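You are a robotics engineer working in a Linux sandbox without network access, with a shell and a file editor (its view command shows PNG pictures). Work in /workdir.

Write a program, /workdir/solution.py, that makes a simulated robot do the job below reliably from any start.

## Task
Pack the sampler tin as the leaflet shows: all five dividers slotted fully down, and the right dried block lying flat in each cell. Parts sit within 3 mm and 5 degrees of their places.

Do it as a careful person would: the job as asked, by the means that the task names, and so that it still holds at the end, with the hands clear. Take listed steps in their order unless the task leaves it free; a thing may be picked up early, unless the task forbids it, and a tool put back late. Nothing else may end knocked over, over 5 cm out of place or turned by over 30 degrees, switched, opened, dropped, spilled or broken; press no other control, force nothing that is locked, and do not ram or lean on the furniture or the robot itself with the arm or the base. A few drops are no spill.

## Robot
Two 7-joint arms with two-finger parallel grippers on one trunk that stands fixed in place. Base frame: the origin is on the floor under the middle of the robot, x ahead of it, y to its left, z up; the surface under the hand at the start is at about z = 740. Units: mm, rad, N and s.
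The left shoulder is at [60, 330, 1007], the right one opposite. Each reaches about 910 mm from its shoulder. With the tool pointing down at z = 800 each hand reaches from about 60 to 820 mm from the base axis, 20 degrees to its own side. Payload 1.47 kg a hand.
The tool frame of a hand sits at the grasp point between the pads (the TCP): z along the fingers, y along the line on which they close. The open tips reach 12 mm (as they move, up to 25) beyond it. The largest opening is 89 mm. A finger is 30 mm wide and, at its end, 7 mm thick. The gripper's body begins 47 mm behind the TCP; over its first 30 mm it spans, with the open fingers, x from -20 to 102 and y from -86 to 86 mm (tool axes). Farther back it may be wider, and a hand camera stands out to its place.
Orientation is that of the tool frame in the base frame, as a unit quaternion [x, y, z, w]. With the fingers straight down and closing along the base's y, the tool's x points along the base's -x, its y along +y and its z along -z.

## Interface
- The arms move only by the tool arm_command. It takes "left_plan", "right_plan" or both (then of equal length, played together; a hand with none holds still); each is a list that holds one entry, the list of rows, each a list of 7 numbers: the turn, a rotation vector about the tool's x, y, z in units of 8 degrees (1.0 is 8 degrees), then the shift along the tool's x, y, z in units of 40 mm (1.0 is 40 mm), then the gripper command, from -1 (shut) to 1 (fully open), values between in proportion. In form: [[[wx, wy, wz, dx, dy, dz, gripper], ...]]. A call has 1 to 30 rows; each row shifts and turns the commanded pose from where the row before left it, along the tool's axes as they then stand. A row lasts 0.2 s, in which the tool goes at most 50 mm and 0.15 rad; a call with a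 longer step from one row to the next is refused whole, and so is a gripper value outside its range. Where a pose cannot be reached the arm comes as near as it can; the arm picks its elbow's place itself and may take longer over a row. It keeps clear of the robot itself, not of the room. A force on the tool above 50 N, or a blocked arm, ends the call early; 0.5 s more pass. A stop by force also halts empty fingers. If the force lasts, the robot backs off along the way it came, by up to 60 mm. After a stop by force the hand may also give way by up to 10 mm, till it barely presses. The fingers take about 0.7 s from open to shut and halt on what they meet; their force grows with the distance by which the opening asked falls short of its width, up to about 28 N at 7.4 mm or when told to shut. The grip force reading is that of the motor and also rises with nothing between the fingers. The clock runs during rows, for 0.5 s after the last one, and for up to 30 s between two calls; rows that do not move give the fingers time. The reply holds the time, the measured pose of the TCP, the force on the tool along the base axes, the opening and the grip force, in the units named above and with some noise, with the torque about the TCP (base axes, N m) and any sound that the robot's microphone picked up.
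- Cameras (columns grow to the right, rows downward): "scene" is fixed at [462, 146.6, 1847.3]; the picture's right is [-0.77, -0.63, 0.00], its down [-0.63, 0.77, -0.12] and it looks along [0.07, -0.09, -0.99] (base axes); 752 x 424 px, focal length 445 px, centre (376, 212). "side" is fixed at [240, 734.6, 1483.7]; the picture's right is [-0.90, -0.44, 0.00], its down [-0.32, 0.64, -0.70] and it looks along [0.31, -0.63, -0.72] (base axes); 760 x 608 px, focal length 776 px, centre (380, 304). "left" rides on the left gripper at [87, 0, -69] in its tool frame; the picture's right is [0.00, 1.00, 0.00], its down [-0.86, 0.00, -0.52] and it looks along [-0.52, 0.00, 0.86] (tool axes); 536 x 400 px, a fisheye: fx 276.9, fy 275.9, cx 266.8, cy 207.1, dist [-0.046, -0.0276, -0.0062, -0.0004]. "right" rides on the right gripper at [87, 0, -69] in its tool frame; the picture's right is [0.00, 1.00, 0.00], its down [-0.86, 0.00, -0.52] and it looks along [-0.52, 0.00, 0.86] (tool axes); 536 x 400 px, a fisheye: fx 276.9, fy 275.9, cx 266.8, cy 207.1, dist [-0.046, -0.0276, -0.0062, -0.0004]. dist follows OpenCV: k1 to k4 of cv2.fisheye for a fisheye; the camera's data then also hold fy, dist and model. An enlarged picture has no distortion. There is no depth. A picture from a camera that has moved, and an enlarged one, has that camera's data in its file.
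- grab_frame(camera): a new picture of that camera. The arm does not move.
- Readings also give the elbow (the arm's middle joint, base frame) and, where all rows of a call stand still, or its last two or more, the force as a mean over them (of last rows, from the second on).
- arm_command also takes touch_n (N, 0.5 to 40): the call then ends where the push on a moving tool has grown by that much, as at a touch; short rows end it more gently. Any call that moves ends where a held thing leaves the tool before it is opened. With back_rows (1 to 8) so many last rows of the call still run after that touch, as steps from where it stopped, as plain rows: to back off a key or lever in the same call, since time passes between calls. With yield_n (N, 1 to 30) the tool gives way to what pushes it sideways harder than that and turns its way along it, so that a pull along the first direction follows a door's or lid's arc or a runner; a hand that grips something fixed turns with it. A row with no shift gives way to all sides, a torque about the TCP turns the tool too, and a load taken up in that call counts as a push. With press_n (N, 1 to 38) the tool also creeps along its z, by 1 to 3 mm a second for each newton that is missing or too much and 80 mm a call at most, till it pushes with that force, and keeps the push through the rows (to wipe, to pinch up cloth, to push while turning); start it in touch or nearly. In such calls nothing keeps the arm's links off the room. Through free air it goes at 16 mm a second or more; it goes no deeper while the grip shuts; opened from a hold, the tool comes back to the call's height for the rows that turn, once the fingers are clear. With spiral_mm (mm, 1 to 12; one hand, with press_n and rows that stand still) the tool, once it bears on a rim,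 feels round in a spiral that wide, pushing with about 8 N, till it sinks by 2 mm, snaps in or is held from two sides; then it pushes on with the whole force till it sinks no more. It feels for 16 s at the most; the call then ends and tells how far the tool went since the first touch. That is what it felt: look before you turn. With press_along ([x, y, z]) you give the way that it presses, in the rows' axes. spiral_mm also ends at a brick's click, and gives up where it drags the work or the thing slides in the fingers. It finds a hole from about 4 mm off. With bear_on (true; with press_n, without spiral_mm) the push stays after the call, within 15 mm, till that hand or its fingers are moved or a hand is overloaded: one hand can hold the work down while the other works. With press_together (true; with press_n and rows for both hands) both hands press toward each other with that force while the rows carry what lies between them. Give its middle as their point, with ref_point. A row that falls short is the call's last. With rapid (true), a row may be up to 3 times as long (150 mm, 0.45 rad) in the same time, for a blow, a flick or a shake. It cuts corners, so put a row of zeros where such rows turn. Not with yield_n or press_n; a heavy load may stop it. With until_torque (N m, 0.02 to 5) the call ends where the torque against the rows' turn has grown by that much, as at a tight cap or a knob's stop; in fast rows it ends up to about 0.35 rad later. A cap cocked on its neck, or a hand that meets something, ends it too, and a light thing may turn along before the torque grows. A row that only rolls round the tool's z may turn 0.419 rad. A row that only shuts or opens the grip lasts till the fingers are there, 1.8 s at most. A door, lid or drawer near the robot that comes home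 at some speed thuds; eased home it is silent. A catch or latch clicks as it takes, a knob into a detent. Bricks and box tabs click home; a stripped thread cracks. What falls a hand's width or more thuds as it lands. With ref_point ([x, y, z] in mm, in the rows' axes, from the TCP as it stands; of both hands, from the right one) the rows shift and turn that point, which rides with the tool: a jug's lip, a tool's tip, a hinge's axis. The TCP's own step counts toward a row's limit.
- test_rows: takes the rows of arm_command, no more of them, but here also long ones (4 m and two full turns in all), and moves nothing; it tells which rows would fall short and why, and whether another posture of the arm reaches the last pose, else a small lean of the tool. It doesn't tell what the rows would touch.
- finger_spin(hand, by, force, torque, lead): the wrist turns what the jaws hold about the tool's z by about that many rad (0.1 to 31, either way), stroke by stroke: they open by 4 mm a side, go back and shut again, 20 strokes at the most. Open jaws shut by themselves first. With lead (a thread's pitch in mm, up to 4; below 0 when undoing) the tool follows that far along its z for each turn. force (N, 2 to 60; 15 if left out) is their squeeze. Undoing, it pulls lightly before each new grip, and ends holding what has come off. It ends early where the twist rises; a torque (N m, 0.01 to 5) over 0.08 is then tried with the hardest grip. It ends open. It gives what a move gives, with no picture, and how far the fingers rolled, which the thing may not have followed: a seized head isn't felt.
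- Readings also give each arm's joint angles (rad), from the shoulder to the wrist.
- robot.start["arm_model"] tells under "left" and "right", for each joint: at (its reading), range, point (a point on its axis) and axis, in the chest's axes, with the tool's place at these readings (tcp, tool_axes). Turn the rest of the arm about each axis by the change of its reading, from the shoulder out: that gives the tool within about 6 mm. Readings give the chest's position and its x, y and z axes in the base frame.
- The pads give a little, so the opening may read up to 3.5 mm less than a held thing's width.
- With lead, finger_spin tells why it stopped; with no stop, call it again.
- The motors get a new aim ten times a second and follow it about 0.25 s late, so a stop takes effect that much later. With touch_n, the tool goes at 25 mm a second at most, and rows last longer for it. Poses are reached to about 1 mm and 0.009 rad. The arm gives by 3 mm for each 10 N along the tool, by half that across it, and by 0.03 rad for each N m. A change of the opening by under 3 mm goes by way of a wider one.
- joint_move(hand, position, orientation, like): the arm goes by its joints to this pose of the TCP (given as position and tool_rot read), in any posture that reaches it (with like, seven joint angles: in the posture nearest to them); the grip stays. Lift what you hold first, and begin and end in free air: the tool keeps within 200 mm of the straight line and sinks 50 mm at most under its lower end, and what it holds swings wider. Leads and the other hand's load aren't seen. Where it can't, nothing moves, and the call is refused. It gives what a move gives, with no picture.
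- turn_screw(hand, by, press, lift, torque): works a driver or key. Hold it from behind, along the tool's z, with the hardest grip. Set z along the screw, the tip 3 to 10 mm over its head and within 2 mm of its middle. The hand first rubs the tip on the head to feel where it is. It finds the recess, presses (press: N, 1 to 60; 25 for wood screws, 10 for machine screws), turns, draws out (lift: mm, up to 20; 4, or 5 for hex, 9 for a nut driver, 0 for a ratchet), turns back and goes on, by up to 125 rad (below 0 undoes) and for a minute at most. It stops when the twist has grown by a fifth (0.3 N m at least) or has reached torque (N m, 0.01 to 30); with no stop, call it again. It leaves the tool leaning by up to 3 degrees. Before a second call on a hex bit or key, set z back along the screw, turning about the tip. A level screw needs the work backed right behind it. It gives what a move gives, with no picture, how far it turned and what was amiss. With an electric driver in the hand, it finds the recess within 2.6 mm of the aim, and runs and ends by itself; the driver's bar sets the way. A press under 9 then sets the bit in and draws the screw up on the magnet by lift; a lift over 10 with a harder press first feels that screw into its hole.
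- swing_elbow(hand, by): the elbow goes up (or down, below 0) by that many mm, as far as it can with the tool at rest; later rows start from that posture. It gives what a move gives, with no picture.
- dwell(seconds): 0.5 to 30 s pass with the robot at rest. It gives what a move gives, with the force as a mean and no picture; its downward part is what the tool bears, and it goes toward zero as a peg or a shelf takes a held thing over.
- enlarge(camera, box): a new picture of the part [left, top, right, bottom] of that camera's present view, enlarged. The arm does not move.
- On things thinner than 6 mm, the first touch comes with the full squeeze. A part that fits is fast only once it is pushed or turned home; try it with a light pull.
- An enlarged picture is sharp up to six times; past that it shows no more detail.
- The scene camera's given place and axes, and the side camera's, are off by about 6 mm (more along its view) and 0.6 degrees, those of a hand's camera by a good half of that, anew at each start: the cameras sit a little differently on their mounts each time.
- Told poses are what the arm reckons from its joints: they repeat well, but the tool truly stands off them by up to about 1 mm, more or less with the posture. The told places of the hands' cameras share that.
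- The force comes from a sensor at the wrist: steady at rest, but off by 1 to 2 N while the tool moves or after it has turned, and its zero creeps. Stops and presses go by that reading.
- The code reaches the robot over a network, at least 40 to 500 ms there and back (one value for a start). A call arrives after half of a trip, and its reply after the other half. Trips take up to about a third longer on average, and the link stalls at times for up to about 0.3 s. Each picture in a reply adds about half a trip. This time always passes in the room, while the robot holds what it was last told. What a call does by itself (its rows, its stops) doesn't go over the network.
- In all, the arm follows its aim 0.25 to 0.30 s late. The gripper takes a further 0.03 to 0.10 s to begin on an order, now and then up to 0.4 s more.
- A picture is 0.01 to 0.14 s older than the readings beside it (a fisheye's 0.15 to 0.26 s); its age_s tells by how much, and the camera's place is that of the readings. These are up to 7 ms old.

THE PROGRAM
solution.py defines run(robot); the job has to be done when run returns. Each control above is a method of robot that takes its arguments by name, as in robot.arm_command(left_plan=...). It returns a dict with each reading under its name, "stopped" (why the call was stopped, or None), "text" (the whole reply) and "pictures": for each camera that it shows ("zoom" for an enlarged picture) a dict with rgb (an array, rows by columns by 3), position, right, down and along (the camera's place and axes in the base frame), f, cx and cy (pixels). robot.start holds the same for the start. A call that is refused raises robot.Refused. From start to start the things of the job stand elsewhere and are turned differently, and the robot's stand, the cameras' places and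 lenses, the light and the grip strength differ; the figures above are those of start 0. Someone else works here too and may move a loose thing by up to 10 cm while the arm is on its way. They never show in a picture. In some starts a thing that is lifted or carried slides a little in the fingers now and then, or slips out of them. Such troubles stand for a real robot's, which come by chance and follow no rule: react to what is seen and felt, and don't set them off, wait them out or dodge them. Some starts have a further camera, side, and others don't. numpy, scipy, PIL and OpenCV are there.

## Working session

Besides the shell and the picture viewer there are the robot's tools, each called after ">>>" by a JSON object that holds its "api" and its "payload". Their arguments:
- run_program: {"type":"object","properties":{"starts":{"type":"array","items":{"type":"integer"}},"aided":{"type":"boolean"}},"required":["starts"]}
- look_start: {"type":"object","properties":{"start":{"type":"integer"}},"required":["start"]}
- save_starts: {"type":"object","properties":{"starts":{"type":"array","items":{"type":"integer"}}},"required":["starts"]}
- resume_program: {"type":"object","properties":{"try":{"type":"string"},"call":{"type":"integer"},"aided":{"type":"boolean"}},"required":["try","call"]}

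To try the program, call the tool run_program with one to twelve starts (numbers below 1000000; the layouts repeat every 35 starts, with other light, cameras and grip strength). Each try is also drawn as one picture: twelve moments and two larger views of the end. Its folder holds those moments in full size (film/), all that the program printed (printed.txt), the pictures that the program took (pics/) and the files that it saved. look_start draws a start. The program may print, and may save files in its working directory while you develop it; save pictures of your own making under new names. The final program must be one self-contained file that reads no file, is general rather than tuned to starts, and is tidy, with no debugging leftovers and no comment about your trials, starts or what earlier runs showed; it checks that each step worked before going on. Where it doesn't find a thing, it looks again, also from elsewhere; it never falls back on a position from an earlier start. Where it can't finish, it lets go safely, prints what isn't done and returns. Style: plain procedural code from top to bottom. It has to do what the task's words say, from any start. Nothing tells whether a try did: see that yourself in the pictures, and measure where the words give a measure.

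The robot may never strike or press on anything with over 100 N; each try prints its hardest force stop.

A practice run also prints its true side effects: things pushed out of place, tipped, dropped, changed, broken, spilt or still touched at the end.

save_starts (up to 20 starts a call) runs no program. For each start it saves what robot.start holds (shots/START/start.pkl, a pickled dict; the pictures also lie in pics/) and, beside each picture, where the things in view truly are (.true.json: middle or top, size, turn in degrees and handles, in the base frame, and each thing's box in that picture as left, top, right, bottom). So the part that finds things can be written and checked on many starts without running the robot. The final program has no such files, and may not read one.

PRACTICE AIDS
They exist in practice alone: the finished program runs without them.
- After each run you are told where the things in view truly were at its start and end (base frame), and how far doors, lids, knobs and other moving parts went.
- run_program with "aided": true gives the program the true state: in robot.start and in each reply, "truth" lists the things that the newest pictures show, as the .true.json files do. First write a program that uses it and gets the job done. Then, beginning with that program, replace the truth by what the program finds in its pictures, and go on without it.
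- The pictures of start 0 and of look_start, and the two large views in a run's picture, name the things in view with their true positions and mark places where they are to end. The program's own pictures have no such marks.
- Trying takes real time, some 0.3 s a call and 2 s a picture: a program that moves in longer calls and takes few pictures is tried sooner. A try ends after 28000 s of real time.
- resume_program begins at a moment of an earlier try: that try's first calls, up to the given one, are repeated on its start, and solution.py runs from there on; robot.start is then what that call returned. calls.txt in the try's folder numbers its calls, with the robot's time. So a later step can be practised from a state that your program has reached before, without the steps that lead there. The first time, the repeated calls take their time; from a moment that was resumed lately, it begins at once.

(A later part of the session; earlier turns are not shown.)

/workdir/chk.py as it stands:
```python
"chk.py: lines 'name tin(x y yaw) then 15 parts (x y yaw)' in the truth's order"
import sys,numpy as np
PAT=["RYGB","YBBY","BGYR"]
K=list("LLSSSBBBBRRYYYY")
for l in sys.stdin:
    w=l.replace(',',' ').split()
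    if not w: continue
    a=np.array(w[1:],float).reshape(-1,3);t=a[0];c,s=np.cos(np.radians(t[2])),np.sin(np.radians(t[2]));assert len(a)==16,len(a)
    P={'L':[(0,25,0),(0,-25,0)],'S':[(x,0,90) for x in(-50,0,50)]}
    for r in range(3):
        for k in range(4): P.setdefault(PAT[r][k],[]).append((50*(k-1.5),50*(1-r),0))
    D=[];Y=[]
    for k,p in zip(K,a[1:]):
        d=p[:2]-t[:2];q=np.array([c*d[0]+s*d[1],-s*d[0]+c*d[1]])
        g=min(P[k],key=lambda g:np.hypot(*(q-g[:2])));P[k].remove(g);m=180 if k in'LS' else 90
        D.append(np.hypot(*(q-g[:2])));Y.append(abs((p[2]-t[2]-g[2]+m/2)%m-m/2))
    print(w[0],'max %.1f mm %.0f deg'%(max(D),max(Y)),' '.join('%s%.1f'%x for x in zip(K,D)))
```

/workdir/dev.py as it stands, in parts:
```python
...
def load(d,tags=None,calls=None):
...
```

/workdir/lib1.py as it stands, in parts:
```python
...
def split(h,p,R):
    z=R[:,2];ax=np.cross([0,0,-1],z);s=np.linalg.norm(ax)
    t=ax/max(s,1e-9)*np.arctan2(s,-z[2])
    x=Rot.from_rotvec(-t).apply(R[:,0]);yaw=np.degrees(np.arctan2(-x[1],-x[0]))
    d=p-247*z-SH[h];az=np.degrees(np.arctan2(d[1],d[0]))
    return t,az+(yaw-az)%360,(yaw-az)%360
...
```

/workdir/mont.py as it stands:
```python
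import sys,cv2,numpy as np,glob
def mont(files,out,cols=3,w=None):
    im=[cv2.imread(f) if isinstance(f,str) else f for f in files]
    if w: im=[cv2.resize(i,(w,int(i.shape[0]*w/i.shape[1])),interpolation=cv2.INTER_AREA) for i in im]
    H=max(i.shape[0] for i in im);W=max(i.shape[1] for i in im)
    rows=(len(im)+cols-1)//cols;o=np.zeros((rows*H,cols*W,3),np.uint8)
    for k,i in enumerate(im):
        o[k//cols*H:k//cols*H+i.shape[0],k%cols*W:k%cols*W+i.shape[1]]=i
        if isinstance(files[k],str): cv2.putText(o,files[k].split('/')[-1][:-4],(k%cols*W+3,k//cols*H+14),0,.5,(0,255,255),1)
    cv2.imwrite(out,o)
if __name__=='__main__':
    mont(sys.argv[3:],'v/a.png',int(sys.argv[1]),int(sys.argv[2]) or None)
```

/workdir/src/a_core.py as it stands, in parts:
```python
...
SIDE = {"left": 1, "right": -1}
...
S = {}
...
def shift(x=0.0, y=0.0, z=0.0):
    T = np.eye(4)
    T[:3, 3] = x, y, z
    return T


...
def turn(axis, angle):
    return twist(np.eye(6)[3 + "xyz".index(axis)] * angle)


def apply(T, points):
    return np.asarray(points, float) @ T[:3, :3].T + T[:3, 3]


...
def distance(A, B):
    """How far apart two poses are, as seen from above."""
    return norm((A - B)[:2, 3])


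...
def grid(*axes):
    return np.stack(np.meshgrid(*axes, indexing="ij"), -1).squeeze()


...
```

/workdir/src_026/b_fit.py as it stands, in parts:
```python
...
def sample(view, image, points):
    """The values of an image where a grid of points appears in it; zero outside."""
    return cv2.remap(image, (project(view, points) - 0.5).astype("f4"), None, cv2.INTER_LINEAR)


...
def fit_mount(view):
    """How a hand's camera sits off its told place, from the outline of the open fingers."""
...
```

>>> {"api": "run_program", "payload": {"starts": [20,21,22,23,24,25,26,27,28,29]}}

```text
start 20: the program ran to its end; ended at 2188 s after 1442 calls; force stops 0; side effects: none; picture: runs/027_start20/film.png
truly, at the start (base frame, mm): sampler tin middle [590.0, 10.0, 758.0], turned -43.0 degrees; long divider middle [513.0, 337.0, 758.0], turned -100.0 degrees; long divider middle [557.0, 329.0, 758.0], turned -100.0 degrees; short divider middle [602.0, 322.0, 758.0], turned -100.0 degrees; short divider middle [646.0, 314.0, 758.0], turned -100.0 degrees; short divider middle [690.0, 306.0, 758.0], turned -100.0 degrees; dried beef block middle [505.0, -168.0, 771.0], turned -88.0 degrees; dried beef block middle [506.0, -240.0, 771.0], turned -88.0 degrees; dried beef block middle [506.0, -312.0, 771.0], turned -93.0 degrees; dried beef block middle [506.0, -384.0, 771.0], turned -88.0 degrees; dried strawberry block middle [579.0, -168.0, 771.0], turned -91.0 degrees; dried strawberry block middle [580.0, -240.0, 771.0], turned -90.0 degrees; dried corn block middle [580.0, -312.0, 771.0], turned -86.0 degrees; dried corn block middle [571.0, -398.0, 771.0], turned -125.0 degrees; dried corn block middle [653.0, -167.0, 771.0], turned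 -92.0 degrees; dried corn block middle [654.0, -239.0, 771.0], turned -93.0 degrees
truly, at the end (base frame, mm): sampler tin middle [589.0, 12.0, 758.0], turned -44.0 degrees; long divider middle [572.0, -6.0, 760.0], turned 136.0 degrees; long divider middle [606.0, 31.0, 760.0], turned 136.0 degrees; short divider middle [589.0, 13.0, 760.0], turned -134.0 degrees; short divider middle [625.0, -22.0, 760.0], turned -134.0 degrees; short divider middle [553.0, 47.0, 760.0], turned 47.0 degrees; dried beef block middle [571.0, 30.0, 765.0], turned -133.0 degrees; dried beef block middle [677.0, -3.0, 765.0], turned -134.0 degrees; dried beef block middle [607.0, -4.0, 765.0], turned 137.0 degrees; dried beef block middle [499.0, 28.0, 765.0], turned -134.0 degrees; dried strawberry block middle [569.0, 101.0, 765.0], turned 136.0 degrees; dried strawberry block middle [609.0, -76.0, 765.0], turned 137.0 degrees; dried corn block middle [534.0, 65.0, 765.0], turned -42.0 degrees; dried corn block middle [606.0, 66.0, 765.0], turned -134.0 degrees; dried corn block middle [644.0, -39.0, 765.0], turned 136.0 degrees; dried corn block middle [573.0, -41.0, 765.0], turned -134.0 degrees
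trying again: the long divider slipped out
trying again: the fingers met something beside the long divider
trying again: the fingers met something beside the long divider
trying again: stopped in row 4 (left hand): the held thing left the tool; the commanded pose is now the measured one
trying again: the long divider slipped out
trying again: stopped in row 8 (left hand): the held thing left the tool; the commanded pose is now the measured one

start 21: the program ran to its end; ended at 1557 s after 1131 calls; force stops 0; side effects: none; picture: runs/027_start21/film.png
truly, at the start (base frame, mm): sampler tin middle [566.0, -87.0, 758.0], turned -2.0 degrees; long divider middle [520.0, 280.0, 758.0], turned -95.0 degrees; long divider middle [565.0, 276.0, 758.0], turned -95.0 degrees; short divider middle [610.0, 272.0, 758.0], turned -95.0 degrees; short divider middle [654.0, 267.0, 758.0], turned -95.0 degrees; short divider middle [699.0, 263.0, 758.0], turned -95.0 degrees; dried beef block middle [512.0, -217.0, 771.0], turned -88.0 degrees; dried beef block middle [512.0, -289.0, 771.0], turned -89.0 degrees; dried beef block middle [512.0, -361.0, 771.0], turned -93.0 degrees; dried beef block middle [512.0, -433.0, 771.0], turned -88.0 degrees; dried strawberry block middle [586.0, -217.0, 771.0], turned -91.0 degrees; dried strawberry block middle [575.0, -283.0, 771.0], turned -32.0 degrees; dried corn block middle [586.0, -361.0, 771.0], turned -86.0 degrees; dried corn block middle [586.0, -433.0, 771.0], turned -93.0 degrees; dried corn block middle [660.0, -217.0, 771.0], turned -93.0 degrees; dried corn block middle [660.0, -289.0, 771.0], turned -93.0 degrees
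truly, at the end (base frame, mm): sampler tin middle [566.0, -85.0, 758.0], turned -3.0 degrees; long divider middle [568.0, -60.0, 760.0], turned 177.0 degrees; long divider middle [565.0, -110.0, 760.0], turned 177.0 degrees; short divider middle [516.0, -83.0, 760.0], turned -93.0 degrees; short divider middle [567.0, -85.0, 760.0], turned 87.0 degrees; short divider middle [617.0, -88.0, 760.0], turned -93.0 degrees; dried beef block middle [593.0, -86.0, 765.0], turned -93.0 degrees; dried beef block middle [542.0, -84.0, 765.0], turned -3.0 degrees; dried beef block middle [489.0, -131.0, 765.0], turned -2.0 degrees; dried beef block middle [643.0, -39.0, 765.0], turned -3.0 degrees; dried strawberry block middle [639.0, -140.0, 765.0], turned -94.0 degrees; dried strawberry block middle [494.0, -32.0, 765.0], turned -91.0 degrees; dried corn block middle [544.0, -34.0, 765.0], turned -4.0 degrees; dried corn block middle [492.0, -81.0, 765.0], turned -3.0 degrees; dried corn block middle [589.0, -137.0, 765.0], turned -90.0 degrees; dried corn block middle [642.0, -88.0, 765.0], turned 176.0 degrees
trying again: stopped in row 3 (left hand): the held thing left the tool; the commanded pose is now the measured one

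start 22: the program ran to its end; ended at 1555 s after 1228 calls; force stops 0; side effects: none; picture: runs/027_start22/film.png
truly, at the start (base frame, mm): sampler tin middle [688.0, 151.0, 758.0], turned 14.0 degrees; long divider middle [597.0, 426.0, 758.0], turned -100.0 degrees; long divider middle [641.0, 418.0, 758.0], turned -100.0 degrees; short divider middle [685.0, 410.0, 758.0], turned -100.0 degrees; short divider middle [730.0, 403.0, 758.0], turned -100.0 degrees; short divider middle [774.0, 395.0, 758.0], turned -100.0 degrees; dried beef block middle [649.0, -59.0, 771.0], turned -92.0 degrees; dried beef block middle [644.0, -131.0, 771.0], turned -93.0 degrees; dried beef block middle [639.0, -202.0, 771.0], turned -98.0 degrees; dried beef block middle [634.0, -274.0, 771.0], turned -92.0 degrees; dried strawberry block middle [723.0, -64.0, 771.0], turned -96.0 degrees; dried strawberry block middle [718.0, -136.0, 771.0], turned -94.0 degrees; dried corn block middle [713.0, -208.0, 771.0], turned -90.0 degrees; dried corn block middle [708.0, -280.0, 771.0], turned -98.0 degrees; dried corn block middle [797.0, -69.0, 771.0], turned -97.0 degrees; dried corn block middle [792.0, -141.0, 771.0], turned -97.0 degrees
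truly, at the end (base frame, mm): sampler tin middle [690.0, 150.0, 758.0], turned 13.0 degrees; long divider middle [685.0, 175.0, 760.0], turned -167.0 degrees; long divider middle [696.0, 126.0, 760.0], turned -167.0 degrees; short divider middle [690.0, 150.0, 760.0], turned 103.0 degrees; short divider middle [738.0, 162.0, 760.0], turned 103.0 degrees; short divider middle [642.0, 139.0, 760.0], turned 103.0 degrees; dried beef block middle [627.0, 84.0, 765.0], turned -167.0 degrees; dried beef block middle [714.0, 156.0, 765.0], turned -77.0 degrees; dried beef block middle [665.0, 146.0, 765.0], turned -167.0 degrees; dried beef block middle [751.0, 216.0, 765.0], turned -77.0 degrees; dried strawberry block middle [775.0, 120.0, 765.0], turned -78.0 degrees; dried strawberry block middle [606.0, 183.0, 765.0], turned -167.0 degrees; dried corn block middle [616.0, 135.0, 765.0], turned -169.0 degrees; dried corn block middle [654.0, 193.0, 765.0], turned -76.0 degrees; dried corn block middle [726.0, 107.0, 765.0], turned -76.0 degrees; dried corn block middle [763.0, 167.0, 765.0], turned -167.0 degrees

start 23: the program ran to its end; ended at 1418 s after 1161 calls; force stops 0; side effects: none; picture: runs/027_start23/film.png
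truly, at the start (base frame, mm): sampler tin middle [584.0, 128.0, 758.0], turned -109.0 degrees; long divider middle [548.0, 391.0, 758.0], turned -90.0 degrees; long divider middle [593.0, 391.0, 758.0], turned -90.0 degrees; short divider middle [638.0, 392.0, 758.0], turned -90.0 degrees; short divider middle [683.0, 392.0, 758.0], turned -90.0 degrees; short divider middle [728.0, 392.0, 758.0], turned -90.0 degrees; dried beef block middle [569.0, -37.0, 771.0], turned 72.0 degrees; dried beef block middle [562.0, -139.0, 771.0], turned -89.0 degrees; dried beef block middle [562.0, -211.0, 771.0], turned -93.0 degrees; dried beef block middle [562.0, -283.0, 771.0], turned -88.0 degrees; dried strawberry block middle [636.0, -67.0, 771.0], turned -91.0 degrees; dried strawberry block middle [636.0, -139.0, 771.0], turned -90.0 degrees; dried corn block middle [636.0, -211.0, 771.0], turned -86.0 degrees; dried corn block middle [636.0, -283.0, 771.0], turned -93.0 degrees; dried corn block middle [717.0, -42.0, 771.0], turned -60.0 degrees; dried corn block middle [710.0, -139.0, 771.0], turned -93.0 degrees
truly, at the end (base frame, mm): sampler tin middle [583.0, 127.0, 758.0], turned -109.0 degrees; long divider middle [559.0, 136.0, 760.0], turned 71.0 degrees; long divider middle [607.0, 120.0, 760.0], turned -109.0 degrees; short divider middle [583.0, 127.0, 760.0], turned 161.0 degrees; short divider middle [600.0, 175.0, 760.0], turned 161.0 degrees; short divider middle [567.0, 80.0, 760.0], turned 161.0 degrees; dried beef block middle [606.0, 40.0, 765.0], turned 161.0 degrees; dried beef block middle [575.0, 103.0, 765.0], turned 161.0 degrees; dried beef block middle [562.0, 215.0, 765.0], turned -109.0 degrees; dried beef block middle [592.0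, 152.0, 765.0], turned -18.0 degrees; dried strawberry block middle [656.0, 182.0, 765.0], turned -109.0 degrees; dried strawberry block middle [512.0, 71.0, 765.0], turned 162.0 degrees; dried corn block middle [559.0, 57.0, 765.0], turned 160.0 degrees; dried corn block middle [527.0, 120.0, 765.0], turned -108.0 degrees; dried corn block middle [639.0, 135.0, 765.0], turned -17.0 degrees; dried corn block middle [608.0, 199.0, 765.0], turned -111.0 degrees
trying again: the corn has moved

start 24: the program ran to its end; ended at 1406 s after 1089 calls; force stops 0; side effects: none; picture: runs/027_start24/film.png
truly, at the start (base frame, mm): sampler tin middle [697.0, -9.0, 758.0], turned 21.0 degrees; long divider middle [591.0, 258.0, 758.0], turned -93.0 degrees; long divider middle [636.0, 255.0, 758.0], turned -93.0 degrees; short divider middle [681.0, 252.0, 758.0], turned -93.0 degrees; short divider middle [726.0, 250.0, 758.0], turned -93.0 degrees; short divider middle [771.0, 247.0, 758.0], turned -93.0 degrees; dried beef block middle [612.0, -217.0, 771.0], turned -88.0 degrees; dried beef block middle [612.0, -289.0, 771.0], turned -89.0 degrees; dried beef block middle [612.0, -361.0, 771.0], turned -93.0 degrees; dried beef block middle [624.0, -489.0, 756.0], turned 97.0 degrees; dried strawberry block middle [676.0, -157.0, 764.0], turned -160.0 degrees; dried strawberry block middle [686.0, -289.0, 771.0], turned -90.0 degrees; dried corn block middle [686.0, -361.0, 771.0], turned -86.0 degrees; dried corn block middle [686.0, -433.0, 771.0], turned -93.0 degrees; dried corn block middle [760.0, -217.0, 771.0], turned -93.0 degrees; dried corn block middle [760.0, -289.0, 771.0], turned -93.0 degrees
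truly, at the end (base frame, mm): sampler tin middle [698.0, -10.0, 758.0], turned 20.0 degrees; long divider middle [689.0, 13.0, 760.0], turned 20.0 degrees; long divider middle [706.0, -34.0, 760.0], turned 20.0 degrees; short divider middle [697.0, -10.0, 760.0], turned -70.0 degrees; short divider middle [744.0, 7.0, 760.0], turned -69.0 degrees; short divider middle [651.0, -27.0, 760.0], turned -70.0 degrees; dried beef block middle [750.0, 65.0, 765.0], turned -160.0 degrees; dried beef block middle [674.0, -18.0, 765.0], turned 20.0 degrees; dried beef block middle [722.0, 0.0, 765.0], turned -70.0 degrees; dried beef block middle [644.0, -83.0, 765.0], turned 21.0 degrees; dried strawberry block middle [610.0, 11.0, 765.0], turned -159.0 degrees; dried strawberry block middle [786.0, -29.0, 765.0], turned 19.0 degrees; dried corn block middle [627.0, -35.0, 765.0], turned 20.0 degrees; dried corn block middle [657.0, 29.0, 765.0], turned 20.0 degrees; dried corn block middle [738.0, -46.0, 765.0], turned -69.0 degrees; dried corn block middle [768.0, 16.0, 765.0], turned -71.0 degrees

start 25: the program ran to its end; ended at 1297 s after 1119 calls; force stops 0; side effects: none; picture: runs/027_start25/film.png
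truly, at the start (base frame, mm): sampler tin middle [571.0, 96.0, 758.0], turned -175.0 degrees; long divider middle [501.0, 369.0, 758.0], turned -88.0 degrees; long divider middle [546.0, 371.0, 758.0], turned -88.0 degrees; short divider middle [591.0, 373.0, 758.0], turned -88.0 degrees; short divider middle [636.0, 375.0, 758.0], turned -88.0 degrees; short divider middle [681.0, 376.0, 758.0], turned -88.0 degrees; dried beef block middle [504.0, -112.0, 771.0], turned -89.0 degrees; dried beef block middle [503.0, -184.0, 771.0], turned -89.0 degrees; dried beef block middle [502.0, -256.0, 771.0], turned -94.0 degrees; dried beef block middle [501.0, -328.0, 771.0], turned -89.0 degrees; dried strawberry block middle [571.0, -116.0, 771.0], turned -4.0 degrees; dried strawberry block middle [577.0, -185.0, 771.0], turned -91.0 degrees; dried corn block middle [576.0, -257.0, 771.0], turned -87.0 degrees; dried corn block middle [575.0, -329.0, 771.0], turned -94.0 degrees; dried corn block middle [652.0, -114.0, 771.0], turned -93.0 degrees; dried corn block middle [651.0, -186.0, 771.0], turned -94.0 degrees
truly, at the end (base frame, mm): sampler tin middle [571.0, 96.0, 758.0], turned -175.0 degrees; long divider middle [568.0, 120.0, 760.0], turned -175.0 degrees; long divider middle [573.0, 71.0, 760.0], turned -175.0 degrees; short divider middle [571.0, 96.0, 760.0], turned 95.0 degrees; short divider middle [621.0, 99.0, 760.0], turned 95.0 degrees; short divider middle [521.0, 92.0, 760.0], turned 96.0 degrees; dried beef block middle [500.0, 38.0, 765.0], turned 5.0 degrees; dried beef block middle [546.0, 94.0, 765.0], turned -175.0 degrees; dried beef block middle [596.0, 97.0, 765.0], turned -85.0 degrees; dried beef block middle [642.0, 152.0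, 765.0], turned 5.0 degrees; dried strawberry block middle [492.0, 140.0, 765.0], turned 5.0 degrees; dried strawberry block middle [650.0, 53.0, 765.0], turned -175.0 degrees; dried corn block middle [541.0, 143.0, 765.0], turned -85.0 degrees; dried corn block middle [497.0, 89.0, 765.0], turned -176.0 degrees; dried corn block middle [647.0, 103.0, 765.0], turned -175.0 degrees; dried corn block middle [601.0, 48.0, 765.0], turned 7.0 degrees

start 26: the program ran to its end; ended at 1689 s after 1188 calls; force stops 0; side effects: none; picture: runs/027_start26/film.png
truly, at the start (base frame, mm): sampler tin middle [693.0, 125.0, 758.0], turned 152.0 degrees; long divider middle [594.0, 380.0, 758.0], turned -90.0 degrees; long divider middle [639.0, 380.0, 758.0], turned -90.0 degrees; short divider middle [684.0, 380.0, 758.0], turned -90.0 degrees; short divider middle [729.0, 379.0, 758.0], turned -90.0 degrees; short divider middle [774.0, 379.0, 758.0], turned -90.0 degrees; dried beef block middle [591.0, -62.0, 771.0], turned -90.0 degrees; dried beef block middle [590.0, -134.0, 771.0], turned -90.0 degrees; dried beef block middle [588.0, -206.0, 771.0], turned -95.0 degrees; dried beef block middle [586.0, -278.0, 771.0], turned -90.0 degrees; dried strawberry block middle [665.0, -64.0, 771.0], turned -93.0 degrees; dried strawberry block middle [664.0, -136.0, 771.0], turned -92.0 degrees; dried corn block middle [662.0, -208.0, 771.0], turned -88.0 degrees; dried corn block middle [660.0, -280.0, 771.0], turned -95.0 degrees; dried corn block middle [739.0, -66.0, 771.0], turned -94.0 degrees; dried corn block middle [738.0, -138.0, 771.0], turned -95.0 degrees
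truly, at the end (base frame, mm): sampler tin middle [693.0, 126.0, 758.0], turned 152.0 degrees; long divider middle [704.0, 149.0, 760.0], turned 152.0 degrees; long divider middle [681.0, 104.0, 760.0], turned 152.0 degrees; short divider middle [693.0, 127.0, 760.0], turned -118.0 degrees; short divider middle [737.0, 103.0, 760.0], turned -118.0 degrees; short divider middle [648.0, 150.0, 760.0], turned -118.0 degrees; dried beef block middle [603.0, 119.0, 765.0], turned -118.0 degrees; dried beef block middle [716.0, 116.0, 765.0], turned -118.0 degrees; dried beef block middle [671.0, 139.0, 765.0], turned -28.0 degrees; dried beef block middle [784.0, 135.0, 765.0], turned 62.0 degrees; dried strawberry block middle [738.0, 48.0, 765.0], turned -117.0 degrees; dried strawberry block middle [650.0, 206.0, 765.0], turned -28.0 degrees; dried corn block middle [625.0, 161.0, 765.0], turned -118.0 degrees; dried corn block middle [693.0, 183.0, 765.0], turned -27.0 degrees; dried corn block middle [691.0, 71.0, 765.0], turned -28.0 degrees; dried corn block middle [758.0, 92.0, 765.0], turned -29.0 degrees

start 27: the program ran to its end; ended at 1386 s after 1071 calls; force stops 0; side effects: none; picture: runs/027_start27/film.png
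truly, at the start (base frame, mm): sampler tin middle [611.0, 54.0, 758.0], turned 0.0 degrees; long divider middle [498.0, 321.0, 758.0], turned -91.0 degrees; long divider middle [543.0, 320.0, 758.0], turned -91.0 degrees; short divider middle [588.0, 319.0, 758.0], turned -91.0 degrees; short divider middle [633.0, 318.0, 758.0], turned -91.0 degrees; short divider middle [678.0, 317.0, 758.0], turned -91.0 degrees; dried beef block middle [519.0, -118.0, 771.0], turned -86.0 degrees; dried beef block middle [523.0, -190.0, 771.0], turned -86.0 degrees; dried beef block middle [526.0, -262.0, 771.0], turned -91.0 degrees; dried beef block middle [530.0, -334.0, 771.0], turned -86.0 degrees; dried strawberry block middle [593.0, -115.0, 771.0], turned -89.0 degrees; dried strawberry block middle [597.0, -186.0, 771.0], turned -88.0 degrees; dried corn block middle [600.0, -258.0, 771.0], turned -83.0 degrees; dried corn block middle [604.0, -330.0, 771.0], turned -91.0 degrees; dried corn block middle [667.0, -111.0, 771.0], turned -90.0 degrees; dried corn block middle [671.0, -183.0, 771.0], turned -90.0 degrees
truly, at the end (base frame, mm): sampler tin middle [610.0, 56.0, 758.0], turned 0.0 degrees; long divider middle [611.0, 81.0, 760.0], turned 180.0 degrees; long divider middle [610.0, 31.0, 760.0], turned 180.0 degrees; short divider middle [610.0, 56.0, 760.0], turned 90.0 degrees; short divider middle [660.0, 57.0, 760.0], turned 90.0 degrees; short divider middle [560.0, 57.0, 760.0], turned 90.0 degrees; dried beef block middle [684.0, 106.0, 765.0], turned -90.0 degrees; dried beef block middle [585.0, 57.0, 765.0], turned 0.0 degrees; dried beef block middle [635.0, 57.0, 765.0], turned 180.0 degrees; dried beef block middle [535.0, 7.0, 765.0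], turned -90.0 degrees; dried strawberry block middle [535.0, 108.0, 765.0], turned -91.0 degrees; dried strawberry block middle [685.0, 6.0, 765.0], turned 180.0 degrees; dried corn block middle [586.0, 108.0, 765.0], turned -91.0 degrees; dried corn block middle [534.0, 57.0, 765.0], turned 0.0 degrees; dried corn block middle [685.0, 57.0, 765.0], turned 179.0 degrees; dried corn block middle [636.0, 7.0, 765.0], turned -91.0 degrees

start 28: the program ran to its end; ended at 1231 s after 1093 calls; force stops 0; side effects: none; picture: runs/027_start28/film.png
truly, at the start (base frame, mm): sampler tin middle [608.0, -9.0, 758.0], turned -77.0 degrees; long divider middle [546.0, 280.0, 758.0], turned -94.0 degrees; long divider middle [591.0, 277.0, 758.0], turned -94.0 degrees; short divider middle [635.0, 273.0, 758.0], turned -94.0 degrees; short divider middle [680.0, 270.0, 758.0], turned -94.0 degrees; short divider middle [725.0, 267.0, 758.0], turned -94.0 degrees; dried beef block middle [562.0, -217.0, 771.0], turned -88.0 degrees; dried beef block middle [562.0, -289.0, 771.0], turned -89.0 degrees; dried beef block middle [562.0, -361.0, 771.0], turned -93.0 degrees; dried beef block middle [562.0, -485.0, 764.0], turned -113.0 degrees; dried strawberry block middle [633.0, -190.0, 771.0], turned 171.0 degrees; dried strawberry block middle [636.0, -289.0, 771.0], turned -90.0 degrees; dried corn block middle [636.0, -361.0, 771.0], turned -86.0 degrees; dried corn block middle [636.0, -433.0, 771.0], turned -93.0 degrees; dried corn block middle [710.0, -217.0, 771.0], turned -93.0 degrees; dried corn block middle [710.0, -289.0, 771.0], turned -93.0 degrees
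truly, at the end (base frame, mm): sampler tin middle [609.0, -7.0, 758.0], turned -76.0 degrees; long divider middle [633.0, 0.0, 760.0], turned 104.0 degrees; long divider middle [585.0, -13.0, 760.0], turned 104.0 degrees; short divider middle [609.0, -6.0, 760.0], turned -166.0 degrees; short divider middle [621.0, -55.0, 760.0], turned -166.0 degrees; short divider middle [598.0, 42.0, 760.0], turned -166.0 degrees; dried beef block middle [676.0, -69.0, 765.0], turned -76.0 degrees; dried beef block middle [603.0, 18.0, 765.0], turned 14.0 degrees; dried beef block middle [615.0, -31.0, 765.0], turned 13.0 degrees; dried beef block middle [543.0, 54.0, 765.0], turned -75.0 degrees; dried strawberry block middle [642.0, 78.0, 765.0], turned 103.0 degrees; dried strawberry block middle [579.0, -93.0, 765.0], turned 103.0 degrees; dried corn block middle [591.0, 67.0, 765.0], turned 106.0 degrees; dried corn block middle [650.0, 29.0, 765.0], turned 11.0 degrees; dried corn block middle [628.0, -80.0, 765.0], turned -167.0 degrees; dried corn block middle [567.0, -43.0, 765.0], turned -77.0 degrees
trying again: the beef has moved

start 29: the program ran to its end; ended at 1400 s after 1187 calls; force stops 0; side effects: none; picture: runs/027_start29/film.png
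truly, at the start (base frame, mm): sampler tin middle [656.0, -52.0, 758.0], turned -14.0 degrees; long divider middle [545.0, 247.0, 758.0], turned -86.0 degrees; long divider middle [590.0, 250.0, 758.0], turned -86.0 degrees; short divider middle [634.0, 254.0, 758.0], turned -86.0 degrees; short divider middle [679.0, 257.0, 758.0], turned -86.0 degrees; short divider middle [724.0, 261.0, 758.0], turned -86.0 degrees; dried beef block middle [562.0, -217.0, 771.0], turned -88.0 degrees; dried beef block middle [562.0, -289.0, 771.0], turned -89.0 degrees; dried beef block middle [562.0, -361.0, 771.0], turned -93.0 degrees; dried beef block middle [576.0, -483.0, 763.0], turned 1.0 degrees; dried strawberry block middle [645.0, -219.0, 771.0], turned 29.0 degrees; dried strawberry block middle [636.0, -289.0, 771.0], turned -90.0 degrees; dried corn block middle [636.0, -361.0, 771.0], turned -86.0 degrees; dried corn block middle [636.0, -433.0, 771.0], turned -93.0 degrees; dried corn block middle [710.0, -217.0, 771.0], turned -93.0 degrees; dried corn block middle [710.0, -289.0, 771.0], turned -93.0 degrees
truly, at the end (base frame, mm): sampler tin middle [655.0, -52.0, 758.0], turned -14.0 degrees; long divider middle [661.0, -27.0, 760.0], turned -14.0 degrees; long divider middle [649.0, -76.0, 760.0], turned -14.0 degrees; short divider middle [655.0, -51.0, 760.0], turned -104.0 degrees; short divider middle [704.0, -64.0, 760.0], turned -104.0 degrees; short divider middle [606.0, -39.0, 760.0], turned -104.0 degrees; dried beef block middle [741.0, -22.0, 765.0], turned 165.0 degrees; dried beef block middle [631.0, -44.0, 765.0], turned -104.0 degrees; dried beef block middle [679.0, -58.0, 765.0], turned -105.0 degrees; dried beef block middle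 [570.0, -82.0, 765.0], turned 166.0 degrees; dried strawberry block middle [716.0, -120.0, 765.0], turned 166.0 degrees; dried strawberry block middle [595.0, 15.0, 765.0], turned 75.0 degrees; dried corn block middle [582.0, -33.0, 765.0], turned -17.0 degrees; dried corn block middle [644.0, 3.0, 765.0], turned 76.0 degrees; dried corn block middle [667.0, -106.0, 765.0], turned -104.0 degrees; dried corn block middle [729.0, -70.0, 765.0], turned 166.0 degrees
```

```bash
cd /workdir && python chk.py <<'E'
20 589 12 -44 572 -6 136 606 31 136 589 13 -134 625 -22 -134 553 47 47 571 30 -133 677 -3 -134 607 -4 137 499 28 -134 569 101 136 609 -76 137 534 65 -42 606 66 -134 644 -39 136 573 -41 -134
21 566 -85 -3 568 -60 177 565 -110 177 516 -83 -93 567 -85 87 617 -88 -93 593 -86 -93 542 -84 -3 489 -131 -2 643 -39 -3 639 -140 -94 494 -32 -91 544 -34 -4 492 -81 -3 589 -137 -90 642 -88 176
22 690 150 13 685 175 -167 696 126 -167 690 150 103 738 162 103 642 139 103 627 84 -167 714 156 -77 665 146 -167 751 216 -77 775 120 -78 606 183 -167 616 135 -169 654 193 -76 726 107 -76 763 167 -167
23 583 127 -109 559 136 71 607 120 -109 583 127 161 600 175 161 567 80 161 606 40 161 575 103 161 562 215 -109 592 152 -18 656 182 -109 512 71 162 559 57 160 527 120 -108 639 135 -17 608 199 -111
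24 698 -10 20 689 13 20 706 -34 20 697 -10 -70 744 7 -69 651 -27 -70 750 65 -160 674 -18 20 722 0 -70 644 -83 21 610 11 -159 786 -29 19 627 -35 20 657 29 20 738 -46 -69 768 16 -71
25 571 96 -175 568 120 -175 573 71 -175 571 96 95 621 99 95 521 92 96 500 38 5 546 94 -175 596 97 -85 642 152 5 492 140 5 650 53 -175 541 143 -85 497 89 -176 647 103 -175 601 48 7
26 693 126 152 704 149 152 681 104 152 693 127 -118 737 103 -118 648 150 -118 603 119 -118 716 116 -118 671 139 -28 784 135 62 738 48 -117 650 206 -28 625 161 -118 693 183 -27 691 71 -28 758 92 -29
27 610 56 0 611 81 180 610 31 180 610 56 90 660 57 90 560 57 90 684 106 -90 585 57 0 635 57 180 535 7 -90 535 108 -91 685 6 180 586 108 -91 534 57 0 685 57 179 636 7 -91
28 609 -7 -76 633 0 104 585 -13 104 609 -6 -166 621 -55 -166 598 42 -166 676 -69 -76 603 18 14 615 -31 13 543 54 -75 642 78 103 579 -93 103 591 67 106 650 29 11 628 -80 -167 567 -43 -77
29 655 -52 -14 661 -27 -14 649 -76 -14 655 -51 -104 704 -64 -104 606 -39 -104 741 -22 165 631 -44 -104 679 -58 -105 570 -82 166 716 -120 166 595 15 75 582 -33 -17 644 3 76 667 -106 -104 729 -70 166
E
ls runs/027_start20/pics | head -12; ls runs/027_start20/pics | tail -6; cat runs/027_start20/pics/$(ls runs/027_start20/pics | grep json | tail -2 | head -1) | head -c 700
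```

```text
20 max 1.5 mm 2 deg L0.4 L1.1 S1.0 S0.7 S0.3 B0.6 B1.3 B1.4 B1.3 R1.2 R0.8 Y1.4 Y0.7 Y1.5 Y0.8
21 max 2.1 mm 3 deg L0.7 L0.3 S0.6 S1.0 S1.1 B2.1 B1.0 B0.5 B0.5 R1.4 R0.9 Y0.4 Y0.9 Y1.0 Y1.4
22 max 2.1 mm 2 deg L0.9 L0.5 S0.0 S1.0 S0.8 B1.2 B0.5 B1.7 B0.9 R2.0 R1.2 Y2.1 Y0.4 Y0.4 Y0.2
23 max 2.0 mm 2 deg L0.9 L1.2 S0.0 S1.0 S0.4 B0.2 B0.4 B2.0 B1.6 R1.4 R1.5 Y1.0 Y0.7 Y0.9 Y1.2
24 max 2.7 mm 1 deg L0.7 L0.7 S1.0 S1.0 S0.1 B2.7 B0.7 B1.5 B0.7 R0.5 R2.4 Y0.8 Y0.7 Y2.5 Y0.6
25 max 1.8 mm 2 deg L1.2 L0.2 S0.0 S1.4 S0.4 B1.8 B0.2 B1.2 B0.7 R0.7 R0.3 Y1.0 Y0.9 Y1.4 Y0.8
26 max 2.6 mm 1 deg L1.2 L0.3 S1.0 S0.5 S1.0 B2.0 B2.0 B1.3 B1.3 R2.6 R0.7 Y1.8 Y1.8 Y1.1 Y1.7
27 max 2.2 mm 1 deg L1.0 L0.0 S0.0 S1.0 S1.0 B1.0 B1.0 B1.0 B1.0 R2.0 R0.0 Y2.2 Y1.4 Y1.0 Y1.4
28 max 2.6 mm 3 deg L1.0 L0.3 S1.0 S0.5 S1.2 B1.4 B0.7 B0.3 B0.7 R2.6 R1.2 Y1.2 Y1.5 Y0.9 Y0.6
29 max 2.0 mm 3 deg L0.7 L0.3 S1.0 S0.5 S1.0 B1.2 B2.0 B0.3 B0.4 R1.4 R0.8 Y0.9 Y1.2 Y0.6 Y1.2
000_left.json
000_left.png
000_right.json
000_right.png
000_scene.json
000_scene.png
000_side.json
000_side.png
005_left.json
005_left.png
010_right.json
010_right.png
987_right.json
987_right.png
997_right.json
997_right.png
998_zoom.json
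998_zoom.png
{"position": [660.7, 66.6, 949.5], "right": [0.5517, -0.834, -0.002], "down": [-0.7668, -0.5081, 0.3924], "along": [-0.3283, -0.215, -0.9198], "f": 276.9, "cx": 266.8, "cy": 207.1, "fy": 275.9, "dist": [-0.046, -0.0276, -0.0062, -0.0004], "model": "fisheye", "age_s": 0.221}
```

```bash
cd /workdir && cat > endview.py <<'E'
from dev import *
import json,os
def V(f,cam):
    j=json.load(open(f[:-3]+'json'));T=shift(*j['position']);T[:3,:3]=np.c_[j['right'],j['down'],j['along']]
    rgb=cv2.imread(f)[...,::-1].copy()
    return {**j,'rgb':rgb,'camera':cam,'pose':T@S['mount'].get(cam,np.eye(4)),'clear':np.ones(rgb.shape[:2],'u1')}
num=lambda f:int(os.path.basename(f).split('_')[0])
A=[];B=[]
for l in sys.stdin:
    d,x,y,a=l.split();T=shift(float(x),float(y),779)@turn('z',float(a));S['mount']={}
    F=sorted(glob.glob(f'runs/{d}/pics/*.png'),key=num)
    for cam in SIDE:
        v=V([f for f in F if cam in f and num(f)>0][0],cam);S['mount'][cam]=fit_mount(v)[1]
    W=[V(f,'left' if 'left' in f else 'right') for f in F[-72:] if 'zoom' not in f]
    v=min(W[-18:],key=lambda v:distance(v['pose'],T))
    P=apply(T,grid(np.arange(-110,110,.6),np.arange(85,-85,-.6),[0])).transpose(1,0,2)
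    im=sample(v,v['rgb'],P)[...,::-1].copy()
    for r in range(3):
        for c in range(4):
            u,w=(50*(c-1.5)+110)/.6,(85-50*(1-r))/.6;h=24/.6;cv2.rectangle(im,(round(u-h),round(w-h)),(round(u+h),round(w+h)),(255,255,255),1)
    cv2.putText(im,d[9:],(2,14),0,.55,(0,255,255),2);A.append(im)
    B.append(cv2.imread([f for f in F if 'left' in f and num(f)>0][1]))
while len(A)%4: A.append(A[0]*0)
cv2.imwrite('v/a.png',np.vstack([np.hstack(A[i:i+4]) for i in range(0,len(A),4)]))
E
python endview.py <<'E'
027_start20 589 12 -44
027_start21 566 -85 -3
027_start22 690 150 13
027_start23 583 127 -109
027_start24 698 -10 20
027_start25 571 96 -175
027_start26 693 126 152
027_start27 610 56 0
027_start28 609 -7 -76
027_start29 655 -52 -14
E
python - <<'E'
import cv2,numpy as np
I=[cv2.imread(sorted(__import__('glob').glob(f'/workdir/runs/027_start{s}/film/*.png'))[-1]) for s in range(20,30)]
print(I[0].shape)
I+=[I[0]*0]*2
cv2.imwrite('/workdir/v/b.png',np.vstack([np.hstack([cv2.resize(x,(640,360),interpolation=cv2.INTER_AREA) for x in I[i:i+3]]) for i in range(0,12,3)]))
E
```

```text
(400, 640, 3)
```

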